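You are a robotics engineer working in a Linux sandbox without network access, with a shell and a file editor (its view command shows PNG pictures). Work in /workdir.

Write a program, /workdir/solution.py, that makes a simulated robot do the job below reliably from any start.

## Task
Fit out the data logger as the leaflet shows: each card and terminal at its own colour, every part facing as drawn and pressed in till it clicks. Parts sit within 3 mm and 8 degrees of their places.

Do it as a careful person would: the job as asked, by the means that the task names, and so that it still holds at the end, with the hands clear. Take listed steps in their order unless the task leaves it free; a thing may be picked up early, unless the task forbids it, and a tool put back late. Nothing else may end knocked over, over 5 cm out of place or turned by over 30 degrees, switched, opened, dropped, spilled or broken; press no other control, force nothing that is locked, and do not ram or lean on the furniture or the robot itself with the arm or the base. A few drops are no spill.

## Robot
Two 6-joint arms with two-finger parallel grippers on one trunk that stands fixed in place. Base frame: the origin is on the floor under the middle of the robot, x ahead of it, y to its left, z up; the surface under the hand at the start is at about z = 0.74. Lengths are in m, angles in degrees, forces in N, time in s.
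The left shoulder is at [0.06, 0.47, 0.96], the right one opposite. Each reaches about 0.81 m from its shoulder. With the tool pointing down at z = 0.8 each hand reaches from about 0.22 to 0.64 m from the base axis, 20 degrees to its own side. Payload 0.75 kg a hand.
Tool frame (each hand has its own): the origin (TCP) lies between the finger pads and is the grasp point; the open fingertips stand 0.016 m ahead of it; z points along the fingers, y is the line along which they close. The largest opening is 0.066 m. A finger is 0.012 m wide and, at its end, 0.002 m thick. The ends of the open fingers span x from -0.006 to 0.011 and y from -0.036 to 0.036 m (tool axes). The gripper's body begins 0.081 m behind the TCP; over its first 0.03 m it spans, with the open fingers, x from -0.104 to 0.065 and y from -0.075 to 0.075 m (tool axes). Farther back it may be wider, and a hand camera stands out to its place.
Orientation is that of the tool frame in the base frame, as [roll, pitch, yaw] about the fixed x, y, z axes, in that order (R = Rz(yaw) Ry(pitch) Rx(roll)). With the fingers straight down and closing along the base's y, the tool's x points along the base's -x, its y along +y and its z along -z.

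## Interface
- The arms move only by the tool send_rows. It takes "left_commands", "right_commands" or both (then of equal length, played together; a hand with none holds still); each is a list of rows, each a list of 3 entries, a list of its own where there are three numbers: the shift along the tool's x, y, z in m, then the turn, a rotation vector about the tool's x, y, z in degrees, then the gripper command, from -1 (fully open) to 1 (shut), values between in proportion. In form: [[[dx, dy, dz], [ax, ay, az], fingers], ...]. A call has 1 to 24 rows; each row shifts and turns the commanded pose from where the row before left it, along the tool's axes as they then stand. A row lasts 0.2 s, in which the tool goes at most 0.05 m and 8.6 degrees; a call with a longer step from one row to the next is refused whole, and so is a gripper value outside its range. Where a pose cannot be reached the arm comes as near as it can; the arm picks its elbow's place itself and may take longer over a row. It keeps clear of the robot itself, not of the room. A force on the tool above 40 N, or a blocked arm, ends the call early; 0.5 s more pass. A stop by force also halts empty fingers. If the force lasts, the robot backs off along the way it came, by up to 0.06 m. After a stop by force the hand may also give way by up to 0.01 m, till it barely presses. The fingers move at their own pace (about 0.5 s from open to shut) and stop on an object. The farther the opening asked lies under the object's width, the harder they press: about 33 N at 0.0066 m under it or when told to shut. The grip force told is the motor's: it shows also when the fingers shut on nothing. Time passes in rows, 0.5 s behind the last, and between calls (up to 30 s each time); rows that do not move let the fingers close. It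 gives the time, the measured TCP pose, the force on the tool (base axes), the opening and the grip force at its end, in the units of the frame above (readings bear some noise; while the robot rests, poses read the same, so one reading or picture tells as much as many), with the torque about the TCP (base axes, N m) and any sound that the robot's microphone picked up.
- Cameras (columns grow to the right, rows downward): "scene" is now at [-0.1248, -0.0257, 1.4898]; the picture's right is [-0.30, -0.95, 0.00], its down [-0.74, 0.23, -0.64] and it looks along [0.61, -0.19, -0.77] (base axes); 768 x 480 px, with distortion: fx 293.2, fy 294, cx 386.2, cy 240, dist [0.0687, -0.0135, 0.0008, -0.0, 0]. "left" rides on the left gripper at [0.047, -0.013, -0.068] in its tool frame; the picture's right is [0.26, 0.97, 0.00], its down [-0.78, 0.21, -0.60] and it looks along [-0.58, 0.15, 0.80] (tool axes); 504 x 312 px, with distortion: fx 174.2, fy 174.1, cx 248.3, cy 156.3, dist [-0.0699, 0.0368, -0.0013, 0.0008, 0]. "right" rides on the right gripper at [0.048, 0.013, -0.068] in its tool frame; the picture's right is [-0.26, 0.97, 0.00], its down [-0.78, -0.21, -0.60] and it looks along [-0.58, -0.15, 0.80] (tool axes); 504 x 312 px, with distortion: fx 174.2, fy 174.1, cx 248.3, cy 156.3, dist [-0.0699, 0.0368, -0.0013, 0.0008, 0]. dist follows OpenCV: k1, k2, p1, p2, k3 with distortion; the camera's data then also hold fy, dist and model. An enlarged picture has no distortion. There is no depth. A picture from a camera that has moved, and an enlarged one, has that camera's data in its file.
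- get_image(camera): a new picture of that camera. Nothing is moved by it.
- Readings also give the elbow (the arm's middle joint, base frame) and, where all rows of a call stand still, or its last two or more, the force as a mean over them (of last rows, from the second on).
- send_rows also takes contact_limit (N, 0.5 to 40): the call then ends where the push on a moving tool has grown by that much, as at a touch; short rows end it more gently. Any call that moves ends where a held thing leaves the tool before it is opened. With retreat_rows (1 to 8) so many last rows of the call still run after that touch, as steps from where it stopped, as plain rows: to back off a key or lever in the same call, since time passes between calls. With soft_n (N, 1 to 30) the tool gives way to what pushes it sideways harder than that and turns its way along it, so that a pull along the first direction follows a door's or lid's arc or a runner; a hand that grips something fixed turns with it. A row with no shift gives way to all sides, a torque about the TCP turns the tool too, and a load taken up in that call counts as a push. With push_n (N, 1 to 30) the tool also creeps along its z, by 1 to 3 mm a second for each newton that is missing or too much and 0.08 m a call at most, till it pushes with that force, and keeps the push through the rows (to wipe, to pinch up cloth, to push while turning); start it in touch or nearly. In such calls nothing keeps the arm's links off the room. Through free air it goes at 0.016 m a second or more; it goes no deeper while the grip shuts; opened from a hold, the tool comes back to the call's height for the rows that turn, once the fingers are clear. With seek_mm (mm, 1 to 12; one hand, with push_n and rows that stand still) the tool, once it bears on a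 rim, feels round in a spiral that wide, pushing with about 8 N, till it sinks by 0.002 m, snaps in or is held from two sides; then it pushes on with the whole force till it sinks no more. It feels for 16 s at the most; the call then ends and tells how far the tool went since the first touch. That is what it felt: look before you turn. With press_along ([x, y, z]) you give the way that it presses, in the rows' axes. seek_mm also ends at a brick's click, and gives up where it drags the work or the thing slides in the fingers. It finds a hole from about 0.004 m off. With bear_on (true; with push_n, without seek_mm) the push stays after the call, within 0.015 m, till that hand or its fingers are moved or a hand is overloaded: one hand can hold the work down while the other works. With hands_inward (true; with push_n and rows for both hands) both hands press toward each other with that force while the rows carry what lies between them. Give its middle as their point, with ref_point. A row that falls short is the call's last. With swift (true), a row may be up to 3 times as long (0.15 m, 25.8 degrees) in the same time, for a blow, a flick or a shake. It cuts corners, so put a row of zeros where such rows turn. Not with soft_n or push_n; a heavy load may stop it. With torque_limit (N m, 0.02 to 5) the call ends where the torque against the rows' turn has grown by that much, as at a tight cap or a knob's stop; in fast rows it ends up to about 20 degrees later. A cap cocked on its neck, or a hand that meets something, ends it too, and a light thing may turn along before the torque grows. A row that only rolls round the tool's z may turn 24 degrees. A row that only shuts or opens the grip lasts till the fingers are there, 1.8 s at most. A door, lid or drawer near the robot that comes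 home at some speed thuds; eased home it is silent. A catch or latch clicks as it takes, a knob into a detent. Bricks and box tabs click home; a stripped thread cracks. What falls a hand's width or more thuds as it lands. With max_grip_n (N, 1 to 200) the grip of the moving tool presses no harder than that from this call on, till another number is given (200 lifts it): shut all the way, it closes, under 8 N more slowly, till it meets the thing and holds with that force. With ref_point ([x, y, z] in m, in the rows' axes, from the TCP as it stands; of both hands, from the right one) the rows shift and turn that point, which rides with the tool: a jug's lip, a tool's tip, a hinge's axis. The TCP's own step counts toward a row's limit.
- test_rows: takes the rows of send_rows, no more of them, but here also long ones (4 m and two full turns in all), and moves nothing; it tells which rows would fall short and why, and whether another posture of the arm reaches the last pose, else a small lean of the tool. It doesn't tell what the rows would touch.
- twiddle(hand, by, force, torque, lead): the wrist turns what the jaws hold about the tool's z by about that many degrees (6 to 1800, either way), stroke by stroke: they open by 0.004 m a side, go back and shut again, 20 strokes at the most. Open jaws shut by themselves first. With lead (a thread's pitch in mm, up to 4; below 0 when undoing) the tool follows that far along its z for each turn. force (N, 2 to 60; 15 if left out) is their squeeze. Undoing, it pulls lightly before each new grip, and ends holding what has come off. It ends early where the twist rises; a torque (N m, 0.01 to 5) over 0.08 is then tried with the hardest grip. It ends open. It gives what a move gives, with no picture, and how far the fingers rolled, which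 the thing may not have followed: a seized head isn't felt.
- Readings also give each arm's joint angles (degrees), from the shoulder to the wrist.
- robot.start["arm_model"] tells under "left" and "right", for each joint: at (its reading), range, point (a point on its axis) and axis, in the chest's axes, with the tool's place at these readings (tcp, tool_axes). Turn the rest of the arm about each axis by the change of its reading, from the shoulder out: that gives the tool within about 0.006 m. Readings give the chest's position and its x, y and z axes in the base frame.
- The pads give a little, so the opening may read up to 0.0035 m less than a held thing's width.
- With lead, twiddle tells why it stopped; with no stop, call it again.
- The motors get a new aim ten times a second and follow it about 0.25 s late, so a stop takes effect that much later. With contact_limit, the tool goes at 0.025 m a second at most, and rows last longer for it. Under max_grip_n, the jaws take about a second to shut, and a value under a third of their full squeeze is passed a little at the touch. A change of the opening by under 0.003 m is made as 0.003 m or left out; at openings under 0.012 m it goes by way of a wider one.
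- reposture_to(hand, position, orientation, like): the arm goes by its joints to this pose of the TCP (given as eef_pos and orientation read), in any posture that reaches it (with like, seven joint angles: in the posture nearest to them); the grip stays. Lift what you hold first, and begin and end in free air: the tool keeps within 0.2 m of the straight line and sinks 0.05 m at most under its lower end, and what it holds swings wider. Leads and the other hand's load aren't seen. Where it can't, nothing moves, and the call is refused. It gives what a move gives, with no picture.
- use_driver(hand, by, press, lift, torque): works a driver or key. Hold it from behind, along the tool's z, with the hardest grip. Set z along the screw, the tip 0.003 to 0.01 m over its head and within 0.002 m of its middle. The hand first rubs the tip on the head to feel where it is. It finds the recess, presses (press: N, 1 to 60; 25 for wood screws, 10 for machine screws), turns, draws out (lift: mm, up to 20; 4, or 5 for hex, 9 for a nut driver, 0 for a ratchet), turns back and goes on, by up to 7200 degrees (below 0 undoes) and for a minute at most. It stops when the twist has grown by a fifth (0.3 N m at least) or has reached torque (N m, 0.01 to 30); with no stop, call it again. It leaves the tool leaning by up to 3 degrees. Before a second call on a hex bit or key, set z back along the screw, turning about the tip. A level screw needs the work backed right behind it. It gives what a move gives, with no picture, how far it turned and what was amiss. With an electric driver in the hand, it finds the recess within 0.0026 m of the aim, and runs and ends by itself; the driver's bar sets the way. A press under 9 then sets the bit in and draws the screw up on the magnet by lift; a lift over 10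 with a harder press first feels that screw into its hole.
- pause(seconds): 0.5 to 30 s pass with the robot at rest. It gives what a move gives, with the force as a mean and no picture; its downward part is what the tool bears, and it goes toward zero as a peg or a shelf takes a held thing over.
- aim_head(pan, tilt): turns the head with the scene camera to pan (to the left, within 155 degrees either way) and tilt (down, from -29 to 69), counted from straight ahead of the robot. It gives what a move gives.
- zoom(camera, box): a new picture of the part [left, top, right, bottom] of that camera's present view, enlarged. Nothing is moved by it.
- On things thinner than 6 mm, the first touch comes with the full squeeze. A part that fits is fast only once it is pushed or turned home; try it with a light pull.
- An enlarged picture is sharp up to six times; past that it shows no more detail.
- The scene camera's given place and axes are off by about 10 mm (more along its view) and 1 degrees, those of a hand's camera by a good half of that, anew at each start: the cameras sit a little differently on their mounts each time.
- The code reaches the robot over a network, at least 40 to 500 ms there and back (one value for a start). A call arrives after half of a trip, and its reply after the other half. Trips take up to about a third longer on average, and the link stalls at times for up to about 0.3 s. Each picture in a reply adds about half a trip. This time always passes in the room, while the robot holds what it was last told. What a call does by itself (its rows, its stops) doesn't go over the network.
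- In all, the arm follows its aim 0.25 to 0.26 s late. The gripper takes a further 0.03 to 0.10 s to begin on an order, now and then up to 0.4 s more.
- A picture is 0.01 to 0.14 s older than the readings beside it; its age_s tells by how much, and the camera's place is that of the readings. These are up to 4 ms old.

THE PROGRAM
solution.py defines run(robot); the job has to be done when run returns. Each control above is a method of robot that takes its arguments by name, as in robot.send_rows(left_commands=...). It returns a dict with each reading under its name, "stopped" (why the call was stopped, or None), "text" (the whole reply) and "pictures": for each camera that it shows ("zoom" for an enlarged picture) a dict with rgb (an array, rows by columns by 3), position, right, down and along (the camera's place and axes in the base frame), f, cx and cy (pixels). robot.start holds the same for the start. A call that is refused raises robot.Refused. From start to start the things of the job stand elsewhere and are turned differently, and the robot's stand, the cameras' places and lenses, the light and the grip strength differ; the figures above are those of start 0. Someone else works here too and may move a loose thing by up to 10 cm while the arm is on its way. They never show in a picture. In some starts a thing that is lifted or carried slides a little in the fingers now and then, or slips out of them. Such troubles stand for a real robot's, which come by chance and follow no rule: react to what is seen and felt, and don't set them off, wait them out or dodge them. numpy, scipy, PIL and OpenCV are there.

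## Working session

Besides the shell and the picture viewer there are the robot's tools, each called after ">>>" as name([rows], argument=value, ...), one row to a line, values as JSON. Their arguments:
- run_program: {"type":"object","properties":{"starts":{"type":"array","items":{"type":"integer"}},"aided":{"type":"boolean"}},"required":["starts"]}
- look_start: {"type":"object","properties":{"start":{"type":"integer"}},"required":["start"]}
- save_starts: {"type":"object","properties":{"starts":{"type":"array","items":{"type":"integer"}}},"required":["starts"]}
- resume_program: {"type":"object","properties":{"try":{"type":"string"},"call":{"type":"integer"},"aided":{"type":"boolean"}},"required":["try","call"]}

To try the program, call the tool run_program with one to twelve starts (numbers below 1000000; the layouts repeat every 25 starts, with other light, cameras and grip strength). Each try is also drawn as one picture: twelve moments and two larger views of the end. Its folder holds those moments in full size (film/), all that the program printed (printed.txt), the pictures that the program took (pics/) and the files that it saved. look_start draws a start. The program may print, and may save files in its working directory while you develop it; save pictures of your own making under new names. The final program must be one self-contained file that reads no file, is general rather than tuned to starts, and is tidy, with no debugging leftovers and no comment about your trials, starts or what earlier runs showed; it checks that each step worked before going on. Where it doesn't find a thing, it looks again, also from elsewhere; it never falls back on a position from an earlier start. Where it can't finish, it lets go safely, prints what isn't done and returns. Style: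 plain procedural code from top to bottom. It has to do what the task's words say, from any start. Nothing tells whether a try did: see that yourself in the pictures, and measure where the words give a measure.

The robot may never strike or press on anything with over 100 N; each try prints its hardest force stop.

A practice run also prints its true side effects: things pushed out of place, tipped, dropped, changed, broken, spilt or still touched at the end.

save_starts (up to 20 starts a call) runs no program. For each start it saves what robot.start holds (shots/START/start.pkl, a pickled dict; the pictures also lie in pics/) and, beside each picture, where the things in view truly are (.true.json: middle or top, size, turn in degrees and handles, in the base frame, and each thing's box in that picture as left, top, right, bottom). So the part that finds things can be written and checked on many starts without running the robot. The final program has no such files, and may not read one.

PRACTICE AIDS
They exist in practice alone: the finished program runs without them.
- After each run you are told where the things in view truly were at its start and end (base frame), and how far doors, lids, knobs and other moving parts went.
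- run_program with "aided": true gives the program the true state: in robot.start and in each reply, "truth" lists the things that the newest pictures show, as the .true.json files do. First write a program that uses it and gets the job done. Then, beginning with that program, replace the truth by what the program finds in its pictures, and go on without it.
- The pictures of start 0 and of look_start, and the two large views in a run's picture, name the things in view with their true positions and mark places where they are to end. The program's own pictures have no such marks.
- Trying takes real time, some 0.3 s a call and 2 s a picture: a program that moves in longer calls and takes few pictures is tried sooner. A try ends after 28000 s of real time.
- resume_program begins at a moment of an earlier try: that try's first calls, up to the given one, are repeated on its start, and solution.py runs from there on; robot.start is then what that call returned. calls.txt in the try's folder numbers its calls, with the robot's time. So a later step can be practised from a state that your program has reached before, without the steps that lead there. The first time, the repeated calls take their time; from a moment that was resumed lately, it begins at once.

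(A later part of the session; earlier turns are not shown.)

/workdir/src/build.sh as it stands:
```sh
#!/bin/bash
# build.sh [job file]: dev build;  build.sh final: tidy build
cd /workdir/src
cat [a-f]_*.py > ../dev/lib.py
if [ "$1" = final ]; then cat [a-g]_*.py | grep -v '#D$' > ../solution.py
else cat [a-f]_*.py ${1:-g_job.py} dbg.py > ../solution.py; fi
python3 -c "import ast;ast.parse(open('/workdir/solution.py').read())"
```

```bash
cd /workdir; cat src/e_see.py src/e_seek.py
```

```text
# ---------------------------------------------------------------- looking

LENSES = {}


def zoom(robot, camera, T, point, times):
    """An enlarged picture round the point, from the camera that is at T."""
    lens = LENSES[camera]
    Q = apply(inv(T), point)
    xy = Q[:2] / max(Q[2], 1e-3)
    r2 = min(xy @ xy, 2.0)
    middle = xy * (1 + lens['dist'][0] * r2 + lens['dist'][1] * r2 ** 2) * lens['f'] + [lens['cx'], lens['cy']]
    size = np.array(lens['rgb'].shape[1::-1])
    half = size / times / 2
    middle = np.clip(middle, half, size - half)
    return robot.zoom(camera=camera, box=np.r_[middle - half, middle + half].round().astype(int).tolist())['pictures']['zoom']


def hand_view(robot, hand, point, times):
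    """A view of the point from the hand's camera, placed where that camera is believed to be."""
    arm = ARMS[hand]
    picture = zoom(robot, hand, tool_now(hand) @ arm['mount'], point, times)
    note_pose(hand, camera_pose(picture) @ inv(arm['told']))
    return make_view(picture, tool_now(hand) @ arm['mount'], moved(finger_shapes(arm['width']), tool_now(hand)))


def find_mount(robot, hand):
    """Finds where the hand's camera really sits, from the outline of the open fingers."""
    arm = ARMS[hand]
    arm['mount'] = arm['told']
    view = dict(hand_view(robot, hand, apply(tool_now(hand), (2, 0, 5)), 1.7), T=arm['told'], cover=[])
    outline = finger_outline(arm['width'])
    P, _, normal = edge_points(outline, np.eye(4), view, 8)
    grey = view['tone'].mean(2)
    grey = cv2.GaussianBlur(np.minimum(grey, np.percentile(grey, 15) + 0.5), (0, 0), 2.5)
    shifts = np.mgrid[-20:21:2, -20:21:2, -20:21:2].reshape(3, -1).T
    uv = project(view, P + shifts[:, None])
    best = shifts[(sample(grey, uv - 5 * normal) - sample(grey, uv + 5 * normal)).mean(1).argmax()]
    x, score, _ = fit(outline, np.eye(4), [view], doubt([8, 8, 8, 0.4, 0.4, 0.4]), arm['told'][:3, 3],
                      np.r_[best, 0, 0, 0], (16, 8, 4))
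    arm['mount'] = inv(nudged(np.eye(4), x, arm['told'][:3, 3])) @ arm['told']
    print('  mount', hand, x.round(1), round(score, 2))  #D
    return score > 0.5


def scene_view(robot, point, times):
    picture = zoom(robot, 'scene', WORLD['scene'] @ WORLD['head'], point, times)
    return make_view(picture, WORLD['scene'] @ camera_pose(picture))


def find_chassis(robot):
    """Finds the chassis with the scene camera, and that camera's error from the chassis' standing level."""
    shapes = FIXTURE + [s for y in RACK for s in moved(PARTS[0]['shapes'], shift(y=y))]
    for pan, tilt in ((-3, 48), (-20, 45), (15, 45)):
        robot.aim_head(pan=pan, tilt=tilt)
        WORLD['head'] = camera_pose(robot.get_image(camera='scene')['pictures']['scene'])
        T = shift(540, 0, TABLE + JIG) @ shift(y=700 * np.tan(np.radians(pan)))
        view = scene_view(robot, T[:3, 3], 2.0)
        T = locate(shapes, T, [view], doubt([45, 70, 8, 1, 1, 6]), T[:3, 3], 25000)['T']
        views = [scene_view(robot, apply(T, (0, y, 20)), 4.5) for y in (-110, 140)]
        found = locate(shapes, T, views, doubt([5, 5, 5, 1, 1, 1]), T[:3, 3])
        print('  chassis', found['T'][:3, 3].round(1), turn_of(found['T']).round(1), round(found['score'], 2))  #D
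        if found['score'] > 0.4:
            T, eye = found['T'], WORLD['head'][:3, 3]
            tilted = Rotation.align_vectors([[0, 0, 1]], [T[:3, 2]])[0].as_rotvec(degrees=True)
            level = nudged(np.eye(4), np.r_[0, 0, 0, 0.7 * tilted], eye)
            middle = apply(level, T[:3, 3])
            WORLD['chassis'] = shift(middle[0], middle[1], TABLE + JIG) @ spin(2, turn_of(T)[2])
            WORLD['scene'] = WORLD['chassis'] @ inv(T)
            bare = project(view, apply(T, np.mgrid[-110:100:10, -290:-120:10, :1].reshape(3, -1).T))
            WORLD['grey'] = np.median(sample(tint_of(view['rgb']), bare[None])[0], 0)
            return True
    return False


def tool_doubt(hand):
    """How the tool's true pose hangs on the arm's errors, and how uncertain it therefore is."""
    arm = ARMS[hand]
    J = np.c_[jacobian(hand, arm['q'] + arm['error'][:6]), np.eye(6)[:, :3]]
    return J, J @ arm['doubt'] @ J.T + doubt([0.3, 0.3, 0.3, 0.1, 0.1, 0.1])


def take_bearings(robot, hand, point, but=None):
    """Corrects what is known of the arm's errors by where its camera sees the fixture round the point."""
    arm, view = ARMS[hand], hand_view(robot, hand, point, 1.6)
    cover = loose_shapes(but)
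    if arm['held']:
        cover += moved(arm['held']['shapes'], tool_now(hand) @ arm['hold'])
    shapes, covered = standing_shapes(but), dict(view, cover=view['cover'] + cover)
    if len(edge_points(shapes, WORLD['chassis'], covered)[0]) < 250:
        return False
    J, spread = tool_doubt(hand)
    found = locate(shapes, WORLD['chassis'], [covered], spread, tool_now(hand)[:3, 3],
                   20000 if np.trace(spread) > 150 else 3000)
    print('  bearings', hand, found['x'].round(1), round(found['score'], 2), 'prior', np.sqrt(np.diag(spread)).round(1))  #D
    if found['score'] < 0.35:
        return False
    true = WORLD['chassis'] @ inv(found['T']) @ tool_now(hand)
    gain = arm['doubt'] @ J.T @ inv(J @ arm['doubt'] @ J.T)
    for _ in range(3):
        now = tool_now(hand)
        arm['error'] = arm['error'] + gain @ np.r_[true[:3, 3] - now[:3, 3], turn_of(true @ inv(now))]
    arm['doubt'] = arm['doubt'] - gain @ (J @ arm['doubt'] @ J.T - inv(found['H']) * 4 - doubt([0.3] * 3 + [0.15] * 3)) @ gain.T
    return True


def part_view(robot, camera, part, T):
    """A close view of the part at T, with the other things that may be in the way."""
    if camera == 'scene':
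        view = scene_view(robot, middle_of(part, T), 6)
    else:
        eye = tool_now(camera) @ ARMS[camera]['mount']
        rays = unit(apply(inv(eye) @ T, part['corners']))
        middle = unit(rays.min(0) + rays.max(0))
        times = np.clip(0.75 * middle[2] ** 2 / (norm(rays - middle, axis=1).max() + 0.05), 1.2, 4)
        view = hand_view(robot, camera, apply(eye, 100 * middle), times)
    view['cover'] += moved(standing_shapes(part)[1:], WORLD['chassis']) + loose_shapes(part)
    return view


def see_held(robot, hand):
    """Finds how the part sits in the fingers. Tells whether it was seen."""
    arm = ARMS[hand]
    part, view = arm['held'], part_view(robot, hand, arm['held'], tool_now(hand) @ arm['hold'])
    tool = tool_now(hand)
    found = dict(score=0.0)
    for play in (1, 3):
        spread = doubt([1.5 * play, 0.6, 1.5 * play, 1.5, 3 * play, 1.5], tool)
        trial = locate(part['shapes'], tool @ arm['hold'], [view], spread, apply(tool, TIP), 2500 * play)
        print('  held', (tool[:3, :3].T @ trial['x'].reshape(2, 3).T).T.ravel().round(1), round(trial['score'], 2))  #D
        found = trial if trial['score'] > found['score'] + 0.04 else found
        if found['score'] > 0.6:
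            break
    if found['score'] > 0.4:
        arm['hold'] = inv(tool) @ found['T']
    return found['score'] > 0.4


# ---------------------------------------------------------------- finding loose parts

def likeness(view, part):
    """For each pixel of a scene view, how well it has the part's colour."""
    tint = np.array(TINTS[part['name']])
    off = norm(tint_of(view['rgb']) - WORLD['grey'] - tint, axis=2) / (0.08 + 0.14 * norm(tint))
    return np.exp(-0.5 * off ** 2).astype(np.float32)


def inner_pixels(part, T, view, outline):
    """Pixels on the part's coloured body that lie well off its edges."""
    corners = part['shapes'][0]['corners']
    uv = project(view, apply(T, RANDOM.uniform(corners.min(0) + 0.5, corners.max(0) - 0.5, (80, 3))))
    return uv[np.argsort(-norm(uv[:, None] - outline, axis=2).min(1))[:16]]


def explained(view, part):
    """Where a wide scene view shows the edges of known things, or something large that stands beside the jig."""
    chassis = WORLD['chassis']
    odd = (norm(tint_of(view['rgb']) - WORLD['grey'] - TINTS['table'], axis=2) > 0.2).astype(np.uint8)
    cv2.fillConvexPoly(odd, cv2.convexHull(project(view, apply(chassis, FIXTURE[0]['corners'])).astype(np.int32)), 0)
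    mask = cv2.dilate(cv2.morphologyEx(cv2.medianBlur(odd, 9), cv2.MORPH_OPEN, np.ones((45, 45))), np.ones((5, 5)))
    shapes = moved(standing_shapes(part), chassis) + loose_shapes(part)
    columns, rows = edge_points(shapes, np.eye(4), dict(view, cover=[]), 2)[1].round().astype(int).T
    mask[rows, columns] = 1
    return cv2.dilate(mask, np.ones((5, 5)))


def scan(part, view):
    """Poses in which a wide scene view might show the part lying about, each with its merit."""
    flow = flow_of(tone_of(cv2.medianBlur(view['rgb'], 5)), 0.8 * view['grain'])
    like = likeness(view, part)
    near = cv2.dilate(cv2.blur(like, (5, 5)), np.ones((21, 21)))
    like *= 1 - norm(flow, axis=2)
    if norm(TINTS[part['name']]) < 0.2:
        flow *= 1 - explained(view, part)[..., None]
    flow = cv2.GaussianBlur(flow, (0, 0), 1.0)
    places = apply(WORLD['chassis'], np.mgrid[-350:215:2, -400:400:2, -4:-3].reshape(3, -1).T)
    busy = cv2.blur(norm(flow, axis=2), (31, 31))
    places = places[inside(view, project(view, places + [0, 0, 8]), 10)]
    columns, rows = project(view, places + [0, 0, 8]).astype(int).T
    places = places[(near[rows, columns] > 0.4) & (busy[rows, columns] > 0.08)]
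    reach = norm(part['corners'] - part['middle'], axis=1).max()
    period = 180 if len(part['twins']) > 1 or len(part['homes']) > 1 else 360
    lies = np.concatenate([spin(2, np.arange(0, period, min(12, 200 / reach))) @ rest for rest in part['rests']])
    found = []
    for cell in np.unique(places // 100, axis=0):
        here = places[(places // 100 == cell).all(1)]
        moves = (project(view, here) - project(view, here.mean(0)))[:, None]
        for T in shift(*here.mean(0)) @ lies:
            _, uv, normal = edge_points(part['rough'], T, dict(view, cover=[]), max(3, reach / 9))
            if len(uv) > 10:
                merit = (sample(flow, moves + uv) * doubled(normal)).sum(2).mean(1)
                merit *= sample(like, moves + inner_pixels(part, T, view, uv)).mean(1)
                found.append((merit.max(), shift(*here[merit.argmax()] - here.mean(0)) @ T))
    return found


def middle_of(part, T=None):
    return apply(part['T'] if T is None else T, part['middle'])


def apart(A, B):
    """The angle between two poses."""
    return norm(turn_of(A @ inv(B)), axis=-1)


def rested(part, T, eye):
    """The pose T moved along the line of sight to where the part rests on what is under it."""
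    ground = np.minimum(height_maps(part, grow=(1,))[0], TABLE + JIG + BOARD)
    points = apply(T, np.r_[part['corners'], (part['corners'] + part['middle']) / 2])
    steps = np.arange(25, -25, -0.5)[:, None] * unit(middle_of(part, T) - eye)
    gaps = np.sort(above(ground, points + steps[:, None]), axis=1)[:, :3].mean(1)
    return shift(*steps[np.argmax(gaps > 0)]) @ T if gaps.max() > 0 else T


def weigh_twins(part, T, view):
    """Adds what the view says of the part's look-alike poses at T to its votes, and gives the likeliest of them."""
    if len(part['twins']) == 1:
        return T
    poses = T @ part['twins']
    part['votes'] += [(P, evidence(part['holes'], P, view)) for P in poses]
    tally = np.array([sum(value for voted, value in part['votes'] if apart(voted, P) < 35) for P in poses])
    first, second = np.argsort(-tally, kind='stable')[:2]
    part.update(margin=tally[first] - tally[second], rival=poses[second])
    print('    twins', tally.round(1))  #D
    return poses[first]


def confirm(part, T, view):
    """The part's pose near T in a close scene view, and how sure that is, by its edges and its colour."""
    turn = min(7, 250 / np.ptp(part['corners'], axis=0).max())
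    level = locate(part['rough'], T, [view], doubt([3, 3, 3, 0.7, 0.7, turn]), middle_of(part, T), 1500)
    tilted = locate(part['rough'], level['T'], [view], doubt([2, 2, 2, 8, 8, turn]), middle_of(part, T), 2500)
    found = tilted if tilted['score'] > level['score'] + 0.04 else level
    outline = edge_points(part['rough'], found['T'], view, 3)[1]
    if len(outline) < 20:
        return 0.0, T
    like = sample(likeness(view, part), inner_pixels(part, found['T'], view, outline)[None]).mean()
    return found['score'] * min(0.3 + 2 * like, 1), found['T']


def seat_of(part, T):
    """The home or card place in which the part at T stands, fully or part way, if any."""
    places = WORLD['chassis'] @ (CARD_PLACES if part['name'] in SLOTS else np.array(part['homes']))
    offsets = middle_of(part, T) - apply(places, part['middle'])
    near = (norm(offsets[:, :2], axis=1) < 7) & (np.abs(offsets[:, 2] - part['depth'] / 2) < part['depth'] / 2 + 3)
    near &= apart(places, T) < 9
    return places[near.argmax()] if near.any() else None


def candidates(part, views):
    """The few different poses that the wide views suggest most."""
    found = [pair for view in views for pair in scan(part, view)]
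    for T in WORLD['chassis'] @ CARD_PLACES if part['name'] in SLOTS else ():
        for view in views:
            uv = project(view, apply(T, np.mgrid[-28:-27, -4:5:2, 59:72:3].reshape(3, -1).T))
            if inside(view, uv).all():
                found.append((sample(likeness(view, part), uv[None]).mean(), T))
    chosen = []
    for merit, T in sorted(found, key=lambda pair: -pair[0])[:400]:
        close = [U for U in chosen if norm(middle_of(part, T) - middle_of(part, U)) < 20]
        if len(chosen) < 12 and merit > 0.4 * max(found, key=lambda pair: pair[0])[0] and len(close) < 4 \
                and all(apart(T @ part['twins'], U).min() > 25 for U in close):
            chosen.append(T)
    return chosen


def best_of(robot, part, guesses):
    """Looks closely at each guess with the scene camera. Gives the best score, with its pose and its view."""
    views, results = [], [(0.0, None, None)]
    for T in guesses:
        middle = middle_of(part, T)
        view = next((view for point, view in views if norm(point - middle) < 60), None)
        if view is None:
            if max(result[0] for result in results) > 0.62:
                continue
            view = part_view(robot, 'scene', part, T)
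            views.append((middle, view))
        results.append((*confirm(part, T, view), view))
    print('  scores', part['name'], np.round([r[0] for r in results[1:]], 2))  #D
    return max(results, key=lambda result: result[0])


def wide_views(robot):
    return [scene_view(robot, apply(WORLD['chassis'], (-65, y, 0)), 900 / LENSES['scene']['f']) for y in (-190, 170)]


def find(robot, part, views=None):
    """Finds the part with the scene camera: where it was last known, else anywhere. Tells whether it was found."""
    score, T, view = best_of(robot, part, [] if part['T'] is None else [part['T']])
    if score < 0.58:
        other = best_of(robot, part, candidates(part, views or wide_views(robot)))
        if other[0] > score + 0.03:
            score, T, view = other
            part['votes'] = []
    if score < 0.42:
        part.update(T=None, lodged=False, votes=[])
        return False
    eye = view['T'][:3, 3]
    T = weigh_twins(part, T, view)
    part['lodged'] = seat_of(part, T) is not None
    part['T'] = T if part['lodged'] else rested(part, T, eye)
    print('  found', part['name'], round(score, 2), middle_of(part).round(1), turn_of(part['T']).round(), part['lodged'], round(part['margin'], 1))  #D
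    return True


def see_loose(robot, hand, part):
    """Where the hand's camera shows the part, by that arm's reckoning; None if it isn't about where it was."""
    middle = middle_of(part)
    take_bearings(robot, hand, middle, part)
    view = part_view(robot, hand, part, part['T'])
    turn = min(4, 200 / np.ptp(part['corners'], axis=0).max())
    spread = doubt([2, 2, 2, 3, 3, turn]) + np.pad(tool_doubt(hand)[1][:3, :3], (0, 3))
    rolls = [spin(axis, 90) for axis in range(3) if len(part['twins']) > 1 and not part['lodged']]
    results = [locate(part['rough'], part['T'] @ shift(*part['middle']) @ roll @ shift(*-part['middle']), [view], spread,
                      middle, 6000) for roll in [np.eye(4)] + rolls]
    found = results[np.argmax([r['score'] - 0.04 * (k > 0) for k, r in enumerate(results)])]
    print('  seen', found['x'].round(1), np.round([r['score'] for r in results], 2))  #D
    if found['score'] < 0.45:
        return None
    T = weigh_twins(part, found['T'], view)
    part['T'] = shift(*middle - middle_of(part, T)) @ T
    return T
```

```bash
cd /workdir; cat src/f_plan.py src/g_job.py src/dbg.py build.sh
```

```text
# ---------------------------------------------------------------- planning

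CELL = 2.0
CORNER = np.array([0.0, -900.0])
SLICES = np.array([16, 12, 8, 4, 0, -5, -10, -16, -23, -30, -37, -45, -52])
FINGER = np.array([(np.interp(z, [-52, -35, 16], x), np.interp(z, [-52, -35, 16], y), z) for z in SLICES
                   for x in ([-27, -21, -2.3], [2.6, 2.6, 2.6], [32, 31, 7.5]) for y in ([6, 5, 0], [25, 24, 1.8])])
BODY = np.array([(x, y, z) for x in (-24, 0, 24) for y in range(-75, 76, 15) for z in (-81, -111)]
                + [(x, y, z) for x in (-55, -80, -104) for y in (-24, 0, 24) for z in (-100, -135)]
                + [(x, y, z) for x, z in ((42, -74), (54, -66), (65, -84), (45, -110)) for y in (-20, 0, 20)], float)


def height_maps(but=None, grow=(3, 9, 35)):
    """How high things stand round each place: for the fingers, for the gripper's body and for the arm."""
    chassis = WORLD['chassis']
    clutter = [box(-110, 400, -900, -385, 0, 150), box(-110, 400, 480, 900, 0, 150), box(195, 400, -900, 900, 0, 280)]
    shapes = moved(standing_shapes(but) + clutter, chassis) + loose_shapes(but) + [box(0, 185, -900, 900, 0, 835)]
    heights = np.full((900, 480), TABLE, np.float32)
    for s in sorted(shapes, key=lambda s: s['corners'][:, 2].max()):
        outline = cv2.convexHull(((s['corners'][:, :2] - CORNER) / CELL * 16).astype(np.int32))
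        cv2.fillConvexPoly(heights, outline, float(s['corners'][:, 2].max()), shift=4)
    return [cv2.dilate(heights, cv2.getStructuringElement(cv2.MORPH_ELLIPSE, (n, n))) for n in grow]


def above(heights, P):
    cells = ((P[..., :2] - CORNER) / CELL + 0.5).astype(int)
    return P[..., 2] - heights[cells[..., 1].clip(0, 899), cells[..., 0].clip(0, 479)]


def room(maps, hand, q, opening):
    """How far the fingers, and how far the rest of the arm, are above what lies under them, for many postures."""
    tools = tool_at(hand, q)
    P = apply(tools, np.r_[FINGER, FINGER * [1, -1, 1]])
    P += np.repeat([0.5, -0.5], len(FINGER))[:, None] * (tools[:, :3, 1] * np.reshape(opening, (-1, 1)))[:, None]
    links = np.concatenate([apply(frames(hand, q)[3], [(0, 0, 0), (0, 0, -70), (0, 0, -140)]),
                            apply(tools, [(0, 0, -150)])], 1)
    body = np.minimum(above(maps[1], apply(tools, BODY)).min(1), above(maps[2], links).min(1) - 35)
    return above(maps[0], P).min(1), body


def strain(maps, hand, tools, openings, rise=25.0):
    """How awkward each tool pose is for the arm, coming straight down to it from rise above; inf where it won't do."""
    cost = np.full(len(tools), np.inf)
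    index = np.flatnonzero(tools[:, 2, 2] < -0.3)
    q, high = joints_for(hand, tools[index]), joints_for(hand, shift(z=rise) @ tools[index])
    good = (np.minimum(q, high) > LOW + [6, 6, 18, 8, 13, 8]) & (np.maximum(q, high) < HIGH - [8, 3, 8, 8, 8, 8])
    good = (good & (np.abs(q - high) < 60)).all(1)
    index, q = index[good], q[good]
    if len(index):
        openings = np.broadcast_to(openings, len(tools))[index]
        fingers, body = room(maps, hand, q, openings)
        fingers = np.minimum(fingers, room(maps, hand, q, np.maximum(openings - 10, 0))[0])
        lean = np.degrees(np.arccos(-tools[index, 2, 2].clip(-1, 1)))
        excess = np.array([lean / 50, (lean - 52) / 7, (q[:, 1] - 60) / 6, (62 - q[:, 2]) / 20, (30 - q[:, 4]) / 20,
                           (15 - body) / 12, (4 - fingers) / 5])
        cost[index] = np.where((fingers > 0.4) & (body > 3), (excess.clip(0) ** 2).sum(0), np.inf)
    return cost


def skewed(tools, angle):
    """The tool poses turned about the plumb lines through their fingertips."""
    tips = pose(np.broadcast_to(np.eye(3), tools[..., :3, :3].shape), apply(tools, TIP))
    return tips @ spin(2, angle) @ inv(tips) @ tools


def grip_costs(part, maps, T, spare, skew=0):
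    """For each hand and each grip, the cost of holding the part at T with the fingers opening by spare."""
    level = np.flatnonzero(np.abs(part['grips'][:, :3, 1] @ T[2, :3]) < 0.4)
    tools = skewed(T @ part['grips'][level], skew)
    costs = np.full((2, len(part['grips'])), np.inf)
    for k, hand in enumerate(SIDE):
        costs[k, level] = strain(maps, hand, tools, np.minimum(part['widths'][level] + spare, 66))
    return (costs + part['costs'] / 2).ravel()


def resting_places(part, maps):
    """Poses in which the part may be set down on the way, and what each adds to the cost."""
    places, is_card = [], part['name'] in SLOTS
    if is_card:
        taken = [other['T'][:3, 3] for other in PARTS if other['name'] in SLOTS and other['T'] is not None]
        places = [(T, 0) for T in WORLD['chassis'] @ CARD_PLACES if (norm(T[:3, 3] - taken, axis=1) > 20).all()]
    for x, y in ((320, 0), (330, 60), (330, -60), (340, -150), (340, -250), (340, 150)):
        for rest in part['rests'][:1 if part['name'] == 'card retainer' else 3]:
            for T in shift(x, y, TABLE) @ spin(2, np.arange(0, 360, 30)) @ rest:
                P = apply(T, part['corners'])
                if (P[:, 2] - above(maps[2], P) < TABLE + 1).all():
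                    places.append((T, 8 * is_card))
    return places


def plan(part, shunned=()):
    """The first move of the best way home for the part: hand, grip, its skew, where to, and whether that is home.

    A skewed grip reaches farther, since the closing fingers turn the part, but it is too unsure to go home with."""
    maps = height_maps(part)
    places = [WORLD['chassis'] @ T for T in part['homes']]
    homes = len(places)
    skews = [0] if part['lodged'] else [0, -15, 15, -28, 28] + [-42, 42] * (part['name'] == 'card retainer')
    start = np.array([grip_costs(part, maps, part['T'], 12 + abs(skew) / 2, skew) + abs(skew) / 7 for skew in skews])
    for hand, grip in shunned:
        alike = np.abs(part['grips'] - part['grips'][grip])[:, :3, :3].max((1, 2)) < 0.3
        start[:, list(SIDE).index(hand) * len(alike) + np.flatnonzero(alike)] += 2
    onward = 1.5 * np.array([grip_costs(part, maps, T, 6) for T in places])
    if (start[0] + onward).min() > 7:
        stops = resting_places(part, maps)
        places += [T for T, _ in stops]
        costs = np.array([grip_costs(part, maps, T, 12) + extra / 2 for T, extra in stops]).reshape(-1, start.shape[1])
        left = np.full(len(costs), np.inf)
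        for _ in range(3):
            left = 5 + (costs + np.r_[onward, costs + left[:, None]].min(0)).min(1)
        onward = np.r_[onward, costs + left[:, None]]
    total = onward + np.r_[[start[0]] * homes, np.tile(start.min(0), (len(places) - homes, 1))]
    place, choice = np.unravel_index(total.argmin(), total.shape)
    skew = skews[start[:, choice].argmin()] if place >= homes else 0
    print('  plan', part['name'], total.min().round(1), start[:, choice].min().round(1), skew, 'home' if place < homes else places[place][:3, 3].round())  #D
    if np.isinf(total.min()):
        return None
    side, grip = divmod(choice, len(part['grips']))
    return list(SIDE)[side], grip, skew, places[place], place < homes


def travel(robot, hand, T):
    """Takes the tool to T over whatever stands in the way. Tells whether it got there."""
    arm = ARMS[hand]
    if arm['adrift']:
        jump(robot, hand, arm['q'])
    start, goal, maps = arm['q'], joints_for(hand, T), height_maps(arm['held'])
    if not ((goal > LOW) & (goal < HIGH)).all():
        return False
    routes = []
    for lift in (0, 5, 10, 16, 24, 34, 46):
        up = np.array([0, lift, 0, 0, 0, 0])
        route = [start, start - up, goal - up, goal]
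        q = np.concatenate([between(hand, a, b, 8) for a, b in zip(route, route[1:])])
        clear = np.minimum(*room(maps, hand, q, arm['width']))
        if arm['held']:
            P = apply(tool_at(hand, q) @ arm['hold'], arm['held']['corners'])
            clear = np.minimum(clear, above(maps[1], P).min(1))
        way = np.cumsum(norm(np.diff(tool_at(hand, np.r_[[start], q])[:, :3, 3], axis=0), axis=1))
        wanted = np.minimum(35, np.minimum(clear[0] + way / 3, clear[-1] + (way[-1] - way) / 3) - 4)
        routes.append((min((clear - wanted).min(), 0), -lift, route[1:] if lift else [goal]))
    shortfall, lift, route = max(routes, key=lambda r: r[:2])
    print('  travel', hand, goal.round(), 'lift', -lift, 'short', round(shortfall, 1))  #D
    if shortfall < -25 or follow(robot, hand, route)['stopped']:
        return False
    arm['lead'] = arm['lead'] + np.clip(goal - arm['q'], -1, 1)
    return np.abs(goal - arm['q']).max() < 8


def park(robot, hand):
    return travel(robot, hand, shift(310, 480 * SIDE[hand], 1030) @ leaning(0, 0))


def vantage(robot, point, facings, distance=1.0):
    """Takes a hand's camera to where it sees the point, from along one of the facings if it can. Gives the hand."""
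    tools = np.concatenate([leaning(np.arange(0, 360, 15), lean, flip) for lean in (0, 20, 40) for flip in (0, 180)])
    tools = shift(*point) @ tools @ shift(46 * distance, 0, -70 * distance)
    maps, options = height_maps(), []
    for hand, arm in ARMS.items():
        sight = unit((tools @ arm['mount'])[:, :3, 3] - point)
        costs = strain(maps, hand, shift(z=-20) @ tools, 66) + np.nan_to_num(np.abs(joints_for(hand, tools)[:, 5])) / 150
        costs += 20 * np.maximum(0.6 - (sight @ np.transpose(facings)).max(1), 0)
        options.append((costs.min(), hand, tools[costs.argmin()]))
    cost, hand, T = min(options, key=lambda option: option[0])
    return hand if np.isfinite(cost) and travel(robot, hand, T) else None


# ---------------------------------------------------------------- the job

def wake(robot):
    """Clears the view, gauges the cameras and the arms, and finds everything. Tells whether that worked."""
    note_reply(robot.start)
    LENSES.update(robot.start['pictures'])
    for hand, arm in ARMS.items():
        arm['told'] = inv(arm['read']) @ camera_pose(robot.start['pictures'][hand])
    for hand, s in SIDE.items():
        for heading in (0, -60, 60):
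            jump(robot, hand, joints_for(hand, shift(310, 480 * s, 1030) @ leaning(0, 0, heading)))
            if find_mount(robot, hand):
                break
    if not find_chassis(robot):
        return False
    views = wide_views(robot)
    for part in sorted(PARTS, key=lambda part: -norm(TINTS[part['name']])):
        find(robot, part, views)
    for hand, s in SIDE.items():
        for y in (100, 160, 40):
            travel(robot, hand, shift(500, y * s, 940) @ leaning(-20 * s, 45, 180))
            if take_bearings(robot, hand, apply(WORLD['chassis'], (0, 50 * s, 20))):
                break
        else:
            return False
        park(robot, hand)
    return True


def holding(hand):
    arm = ARMS[hand]
    return arm['held'] is not None and arm['width'] > arm['held_width'] - 3


def push(robot, hand, force, rows, **options):
    """Presses straight down with that force."""
    return send(robot, hand, [], rows, push_n=force, press_along=(-tool_now(hand)[2, :3]).tolist(), **options)


def raise_tool(robot, hand, height):
    """Lifts the tool in short steps that each set out from where it has got to, so that nothing jams in its guides."""
    top = tool_now(hand)[2, 3] + height
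    for _ in range(12):
        left = top - tool_now(hand)[2, 3]
        if left < 4:
            return True
        glide(robot, hand, shift(z=min(left, 10)) @ tool_now(hand), 5)
        print('    raise', tool_now(hand)[:3, 3].round(1), ARMS[hand]['force'])  #D
    return False


def let_go(robot, hand):
    """Opens the fingers a little and takes them up and off the part."""
    arm = ARMS[hand]
    if holding(hand):
        arm['held']['T'] = tool_now(hand) @ arm['hold']
        arm['held']['lodged'] = seat_of(arm['held'], arm['held']['T']) is not None
        arm['held'].update(votes=[(arm['held']['T'], min(arm['held']['margin'], 8))])
    elif arm['held']:
        arm['held'].update(T=None, votes=[])
    arm['held'] = None
    set_fingers(robot, hand, arm['width'] + 10)
    glide(robot, hand, shift(z=35) @ tool_now(hand), 6)


def inspect(robot, part):
    """Looks at the part from other sides till it is plain which way it faces. Tells whether it is still there."""
    for _ in range(4):
        if part['margin'] > 6:
            break
        best, rival = part['T'], part['rival']
        same_top = best[:3, 2] @ rival[:3, 2] > 0.7
        hand = vantage(robot, middle_of(part), [-T[:3, 0] if same_top else T[:3, 2] for T in (best, rival)])
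        if hand is None:
            break
        seen = see_loose(robot, hand, part)
        park(robot, hand)
        if seen is None:
            return False
    return True


def pick(robot, hand, part, grip, skew):
    """Takes the part and lifts it clear. Tells whether it is in the fingers."""
    arm, G, width = ARMS[hand], part['grips'][grip], part['widths'][grip]
    planned, opening = part['T'], width + 13 + abs(skew) / 2
    set_fingers(robot, hand, opening)
    if not travel(robot, hand, shift(z=40) @ skewed(planned @ G, skew)):
        return False
    T = see_loose(robot, hand, part)
    if T is None or apart(T, planned) > 12:
        return False
    tool = skewed(T @ G, skew)
    sink(robot, hand, shift(z=18) @ tool, TIP, 8, 9)
    left = sink(robot, hand, tool, TIP, 5)
    print('  at grip', gap_to(hand, tool, TIP).round(1), turn_of(tool_now(hand) @ inv(tool)).round(1))  #D
    if left > 4 or not -4 < set_fingers(robot, hand, 0) - width < 2 + abs(skew) / 5:
        print('  width', arm['width'])  #D
        set_fingers(robot, hand, opening)
        glide(robot, hand, shift(z=40) @ tool_now(hand), 6)
        return False
    offset = apply(inv(tool_now(hand)) @ tool, TIP) - TIP
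    arm.update(held=part, held_width=min(arm['width'], width), hold=shift(offset[0], 0, offset[2]) @ inv(G))
    if part['lodged']:
        raise_tool(robot, hand, part['depth'] + 10)
    else:
        glide(robot, hand, shift(z=30) @ tool_now(hand), 8)
    part.update(T=None, lodged=False)
    return holding(hand)


def misfit(hand, place):
    """How far the foot of the held part is off the plumb line of its place at worst, and how high it is over it."""
    part = ARMS[hand]['held']
    there = apply(place, part['corners'])
    offsets = (apply(tool_now(hand) @ ARMS[hand]['hold'], part['corners']) - there)[there[:, 2] < there[:, 2].min() + 6]
    return norm(offsets[:, :2], axis=1).max(), offsets[:, 2].min()


def foot_of(hand, place):
    """The point of the held part that will lie lowest under its middle, in the tool's frame."""
    part = ARMS[hand]['held']
    foot = np.r_[middle_of(part, place)[:2], apply(place, part['corners'])[:, 2].min()]
    return apply(ARMS[hand]['hold'] @ inv(place), foot)


def bring(robot, hand, place, height, tolerance):
    """Brings the held part to that height over the place, guided by the hand's camera. Tells whether it is there."""
    arm = ARMS[hand]
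    for look in range(5):
        if not holding(hand):
            return False
        take_bearings(robot, hand, apply(place, (0, 0, 0)), arm['held'])
        see_held(robot, hand)
        off, high = misfit(hand, place)
        print('  misfit', round(off, 1), round(high - height, 1), turn_of(tool_now(hand) @ arm['hold'] @ inv(place)).round(1))  #D
        if off < tolerance and high < height + 3:
            return True
        T, foot = shift(z=height) @ place @ inv(arm['hold']), foot_of(hand, place)
        sink(robot, hand, shift(z=1.5) @ T, foot, 6, 6)
        for _ in range(6):
            if misfit(hand, place)[0] < 0.7 * tolerance:
                break
            steer(robot, hand, T, foot)
    return holding(hand) and misfit(hand, place)[0] < 2 * tolerance


def set_down(robot, hand, place):
    """Stands the held part on the table."""
    arm = ARMS[hand]
    if bring(robot, hand, place, 14, 6.0):
        sink(robot, hand, shift(z=-12) @ place @ inv(arm['hold']), foot_of(hand, place), 2.5, 2)
        print('  down', misfit(hand, place), arm['force'])  #D


def insert(robot, hand, place, force):
    """Feels the held part into its place and presses with that force."""
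    arm, part = ARMS[hand], ARMS[hand]['held']
    for _ in range(4):
        if not bring(robot, hand, place, part['depth'] + 4, 1.0 if part['name'] == 'card retainer' else 2.0):
            break
        clicks = WORLD['clicks']
        push(robot, hand, force, 6, seek_mm=4)
        if not holding(hand):
            break
        take_bearings(robot, hand, apply(place, (0, 0, 0)), part)
        see_held(robot, hand)
        off, high = misfit(hand, place)
        print('  pushed', round(off, 1), round(high, 1), turn_of(tool_now(hand) @ arm['hold'] @ inv(place)).round(1), WORLD['clicks'] - clicks)  #D
        if WORLD['clicks'] > clicks or high < part['depth'] - 2.5 and seat_of(part, tool_now(hand) @ arm['hold']) is not None:
            break
        raise_tool(robot, hand, 12)
        jump(robot, hand, arm['q'])


def press_home(robot, part):
    """Presses on a part that stands in its place with the tips of the shut fingers."""
    up = seat_of(part, part['T'])
    for point in part['presses']:
        point = apply(part['T'], np.array(point) * [1, 1, up[2, 2] > 0])
        tools = np.concatenate([leaning(np.arange(0, 360, 15), lean, flip) for lean in range(0, 61, 10) for flip in (0, 180)])
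        tips = np.where(tools[:, 2, :1] < 0, [7.5, 0, 16], [-2.3, 0, 16])
        tools[:, :3, 3] = point - np.einsum('nij,nj->ni', tools[:, :3, :3], tips)
        costs = np.array([strain(height_maps(), hand, shift(z=4) @ tools, 0) for hand in SIDE])
        side, k = np.unravel_index(costs.argmin(), costs.shape)
        hand = list(SIDE)[side]
        set_fingers(robot, hand, 0)
        if np.isfinite(costs.min()) and travel(robot, hand, shift(z=25) @ tools[k]):
            take_bearings(robot, hand, point)
            sink(robot, hand, shift(z=1) @ tools[k], tips[k], 6)
            push(robot, hand, 28, 15)
            glide(robot, hand, shift(z=30) @ tool_now(hand), 6)
        park(robot, hand)


def home_of(part):
    """The home in which the part stands, fully or part way, if any."""
    seat = None if part['T'] is None else seat_of(part, part['T'])
    homes = WORLD['chassis'] @ np.array(part['homes'])
    return seat if seat is not None and norm(homes - seat, axis=(1, 2)).min() < 1 else None


def fit_part(robot, part):
    """Takes the part home, by as many moves as that needs, and notes whether it has clicked in."""
    shunned = []
    for _ in range(12):
        if not find(robot, part):
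            return
        clicks = WORLD['clicks']
        if home_of(part) is not None:
            press_home(robot, part)
        elif inspect(robot, part):
            move = plan(part, shunned)
            if move is None:
                return
            hand, grip, skew, place, home = move
            arm, depth = ARMS[hand], part['depth'] * (home or part['name'] in SLOTS)
            if not pick(robot, hand, part, grip, skew):
                shunned.append((hand, grip))
            elif travel(robot, hand, shift(z=depth + 28) @ place @ inv(arm['hold'])):
                if depth:
                    insert(robot, hand, place, 24 if home else 8)
                else:
                    set_down(robot, hand, place)
            if arm['held']:
                let_go(robot, hand)
            park(robot, hand)
        if WORLD['clicks'] > clicks and home_of(part) is not None:
            part.update(T=home_of(part), done=True)
            return


def run(robot):
    if wake(robot):
        for part in PARTS:
            print('==', part['name'])  #D
            fit_part(robot, part)
    left = [part['name'] for part in PARTS if not part['done']]
    print('Not done: ' + ', '.join(left) if left else 'All parts have clicked into their places.')


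# ---- dev hooks
import pickle, time, sys
np.set_printoptions(precision=2, suppress=True, linewidth=200)
LOG = []
VERBOSE = False
VIEWS = {}
_locate = locate
_make_view = make_view
def make_view(picture, T, cover=()):
    v = _make_view(picture, T, cover); v['id'] = len(VIEWS); VIEWS[v['id']] = {k: picture[k] for k in ('rgb', 'f', 'cx', 'cy')}
    return v
def _slim(shapes):
    return [dict(s, edges=s['edges'].astype(np.float32)) for s in shapes]
def locate(shapes, T, views, spread, pivot, *a, **k):
    r = _locate(shapes, T, views, spread, pivot, *a, **k)
    LOG.append(dict(by=sys._getframe(1).f_code.co_name, T=T, spread=spread, pivot=pivot, r=r, args=a,
                    views=[dict(id=v['id'], T=v['T'], uv0=edge_points(shapes, T, v, 4)[1].astype(np.float32), uv=edge_points(shapes, r['T'], v, 3)[1].astype(np.float32)) for v in views]))
    print('   [%d]' % (len(LOG) - 1), end='')
    return r
_run = run
def run(robot):
    t = time.process_time()
    try:
        _run(robot)
    finally:
        for v in VIEWS.values():
            v['rgb'] = cv2.imencode('.jpg', v['rgb'], [cv2.IMWRITE_JPEG_QUALITY, 97, cv2.IMWRITE_JPEG_SAMPLING_FACTOR, cv2.IMWRITE_JPEG_SAMPLING_FACTOR_444])[1]
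        pickle.dump(dict(LOG=LOG, VIEWS=VIEWS, EXTRA=globals().get('EXTRA'), WORLD=WORLD), open('log.pkl', 'wb'))
        print('cpu', round(time.process_time() - t), 'pictures', len(VIEWS))
        print(' ' * 3500 + '.')cat: build.sh: No such file or directory
```

```bash
cd /workdir; ls -la . dev src runs | head -120
```

```text
.:
total 112
drwxr-xr-x  9 agent agent  4096 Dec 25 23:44 .
drwxr-xr-x 22 root  root   4096 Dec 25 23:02 ..
drwxr-xr-x  2 agent agent  4096 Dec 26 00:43 dev
drwxr-xr-x  2 agent agent  4096 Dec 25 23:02 pics
drwxr-xr-x 31 agent agent  4096 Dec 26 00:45 runs
drwxr-xr-x 14 agent agent  4096 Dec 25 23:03 shots
-rw-r--r--  1 agent agent 70477 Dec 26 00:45 solution.py
drwxr-xr-x  2 agent agent  4096 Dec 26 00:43 src
drwxr-xr-x  3 agent agent  4096 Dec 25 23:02 start0
drwxr-xr-x  2 agent agent  4096 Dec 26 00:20 v

dev:
total 134708
drwxr-xr-x 2 agent agent     4096 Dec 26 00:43 .
drwxr-xr-x 9 agent agent     4096 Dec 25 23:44 ..
-rw-r--r-- 1 agent agent     2598 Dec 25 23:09 base0.py
-rw-r--r-- 1 agent agent      429 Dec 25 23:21 c1.py
-rw-r--r-- 1 agent agent      793 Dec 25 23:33 c2.py
-rw-r--r-- 1 agent agent      561 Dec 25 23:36 c3.py
-rw-r--r-- 1 agent agent     3070 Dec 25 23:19 dv.py
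-rw-r--r-- 1 agent agent     1277 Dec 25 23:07 e1.py
-rw-r--r-- 1 agent agent     1633 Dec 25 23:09 e2.py
-rw-r--r-- 1 agent agent     1301 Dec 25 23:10 e3.py
-rw-r--r-- 1 agent agent     1510 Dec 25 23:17 e4.py
-rw-r--r-- 1 agent agent      659 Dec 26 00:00 e5.py
-rw-r--r-- 1 agent agent      706 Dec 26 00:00 e6.py
-rw-r--r-- 1 agent agent      581 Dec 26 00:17 ex.py
-rw-r--r-- 1 agent agent      723 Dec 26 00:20 ex2.py
-rw-r--r-- 1 agent agent      320 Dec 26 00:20 ex3.py
-rw-r--r-- 1 agent agent      538 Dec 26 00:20 ex4.py
-rw-r--r-- 1 agent agent     1366 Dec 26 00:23 ex5.py
-rw-r--r-- 1 agent agent      292 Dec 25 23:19 f0.pkl
-rw-r--r-- 1 agent agent      544 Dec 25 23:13 g0.pkl
-rw-r--r-- 1 agent agent    11018 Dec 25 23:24 geo.py
-rw-r--r-- 1 agent agent 68776703 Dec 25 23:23 groups.pkl
-rw-r--r-- 1 agent agent     2674 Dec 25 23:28 kin.py
-rw-r--r-- 1 agent agent     1727 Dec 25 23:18 kin0.py
-rw-r--r-- 1 agent agent    58767 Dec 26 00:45 lib.py
-rw-r--r-- 1 agent agent    13692 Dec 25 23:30 lib0.py
-rw-r--r-- 1 agent agent     1841 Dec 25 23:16 m1.py
-rw-r--r-- 1 agent agent     1135 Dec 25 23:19 m2.py
-rw-r--r-- 1 agent agent     1956 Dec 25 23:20 m3.py
-rw-r--r-- 1 agent agent 68783135 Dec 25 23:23 m4.pkl
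-rw-r--r-- 1 agent agent     5251 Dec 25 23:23 m4.py
-rw-r--r-- 1 agent agent     3859 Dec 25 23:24 m5.py
-rw-r--r-- 1 agent agent      626 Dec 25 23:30 m6.py
-rwxr-xr-x 1 agent agent      126 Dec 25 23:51 mk.sh
-rw-r--r-- 1 agent agent     1238 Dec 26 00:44 p1.py
-rw-r--r-- 1 agent agent     5042 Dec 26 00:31 s1.py
-rw-r--r-- 1 agent agent     2615 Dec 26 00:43 s2.py
-rw-r--r-- 1 agent agent    47178 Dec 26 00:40 s2_0.pkl
-rw-r--r-- 1 agent agent    47168 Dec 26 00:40 s2_1.pkl
-rw-r--r-- 1 agent agent     1039 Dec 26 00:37 s3.py
-rw-r--r-- 1 agent agent      749 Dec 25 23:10 sheet.py
-rw-r--r-- 1 agent agent     1032 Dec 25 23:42 show.py
-rw-r--r-- 1 agent agent     3192 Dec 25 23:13 tri0.py
-rw-r--r-- 1 agent agent      723 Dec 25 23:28 x1.py
-rw-r--r-- 1 agent agent      810 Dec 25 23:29 x2.py
-rw-r--r-- 1 agent agent     1403 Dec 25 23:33 x3.py
-rw-r--r-- 1 agent agent     1257 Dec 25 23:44 x4.py
-rw-r--r-- 1 agent agent     1118 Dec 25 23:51 x5.py
-rw-r--r-- 1 agent agent      668 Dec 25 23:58 x6.py
-rw-r--r-- 1 agent agent      786 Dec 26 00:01 x7.py
-rw-r--r-- 1 agent agent     1632 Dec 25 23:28 xb.py

runs:
total 124
drwxr-xr-x 31 agent agent 4096 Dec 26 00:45 .
drwxr-xr-x  9 agent agent 4096 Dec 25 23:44 ..
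drwxr-xr-x  3 agent agent 4096 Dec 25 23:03 002_start1
drwxr-xr-x  4 agent agent 4096 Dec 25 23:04 003_start0
drwxr-xr-x  4 agent agent 4096 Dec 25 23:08 004_start0
drwxr-xr-x  4 agent agent 4096 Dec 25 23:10 005_start0
drwxr-xr-x  4 agent agent 4096 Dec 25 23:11 006_start0
drwxr-xr-x  4 agent agent 4096 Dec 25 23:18 007_start0
drwxr-xr-x  4 agent agent 4096 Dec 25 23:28 008_start0
drwxr-xr-x  4 agent agent 4096 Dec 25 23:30 009_start0
drwxr-xr-x  4 agent agent 4096 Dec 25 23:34 010_start0
drwxr-xr-x  4 agent agent 4096 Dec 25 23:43 011_start0
drwxr-xr-x  4 agent agent 4096 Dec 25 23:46 012_start0
drwxr-xr-x  4 agent agent 4096 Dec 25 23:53 013_start0
drwxr-xr-x  4 agent agent 4096 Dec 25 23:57 014_start0
drwxr-xr-x  4 agent agent 4096 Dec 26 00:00 015_start0
drwxr-xr-x  4 agent agent 4096 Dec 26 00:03 016_start0
drwxr-xr-x  4 agent agent 4096 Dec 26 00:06 017_start0
drwxr-xr-x  4 agent agent 4096 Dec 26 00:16 018_start1
drwxr-xr-x  4 agent agent 4096 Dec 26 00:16 018_start5
drwxr-xr-x  4 agent agent 4096 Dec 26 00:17 019_start1
drwxr-xr-x  4 agent agent 4096 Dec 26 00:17 019_start5
drwxr-xr-x  4 agent agent 4096 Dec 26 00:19 020_start0
drwxr-xr-x  4 agent agent 4096 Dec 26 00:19 020_start10
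drwxr-xr-x  4 agent agent 4096 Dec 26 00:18 020_start2
drwxr-xr-x  4 agent agent 4096 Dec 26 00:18 020_start3
drwxr-xr-x  4 agent agent 4096 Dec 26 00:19 020_start4
drwxr-xr-x  4 agent agent 4096 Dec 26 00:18 020_start6
drwxr-xr-x  4 agent agent 4096 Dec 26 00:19 020_start7
drwxr-xr-x  4 agent agent 4096 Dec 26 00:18 020_start8
drwxr-xr-x  4 agent agent 4096 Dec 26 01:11 021_start0

src:
total 116
drwxr-xr-x 2 agent agent  4096 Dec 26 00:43 .
drwxr-xr-x 9 agent agent  4096 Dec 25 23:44 ..
-rw-r--r-- 1 agent agent  5559 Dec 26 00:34 a_shapes.py
-rw-r--r-- 1 agent agent  7597 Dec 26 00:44 b_things.py
-rwxr-xr-x 1 agent agent   329 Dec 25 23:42 build.sh
-rw-r--r-- 1 agent agent  8873 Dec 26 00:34 c_vision.py
-rw-r--r-- 1 agent agent 10673 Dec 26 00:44 d_arms.py
-rw-r--r-- 1 agent agent  1429 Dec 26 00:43 dbg.py
-rw-r--r-- 1 agent agent  7013 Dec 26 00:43 e_see.py
-rw-r--r-- 1 agent agent  9525 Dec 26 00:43 e_seek.py
-rw-r--r-- 1 agent agent  9527 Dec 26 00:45 f_plan.py
-rw-r--r-- 1 agent agent 10281 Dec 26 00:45 g_job.py
-rw-r--r-- 1 agent agent   756 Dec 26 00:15 t0.py
-rw-r--r-- 1 agent agent  3460 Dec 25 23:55 t1.py
-rw-r--r-- 1 agent agent  3114 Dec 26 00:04 t2.py
-rw-r--r-- 1 agent agent  2015 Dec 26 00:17 t3.py
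```

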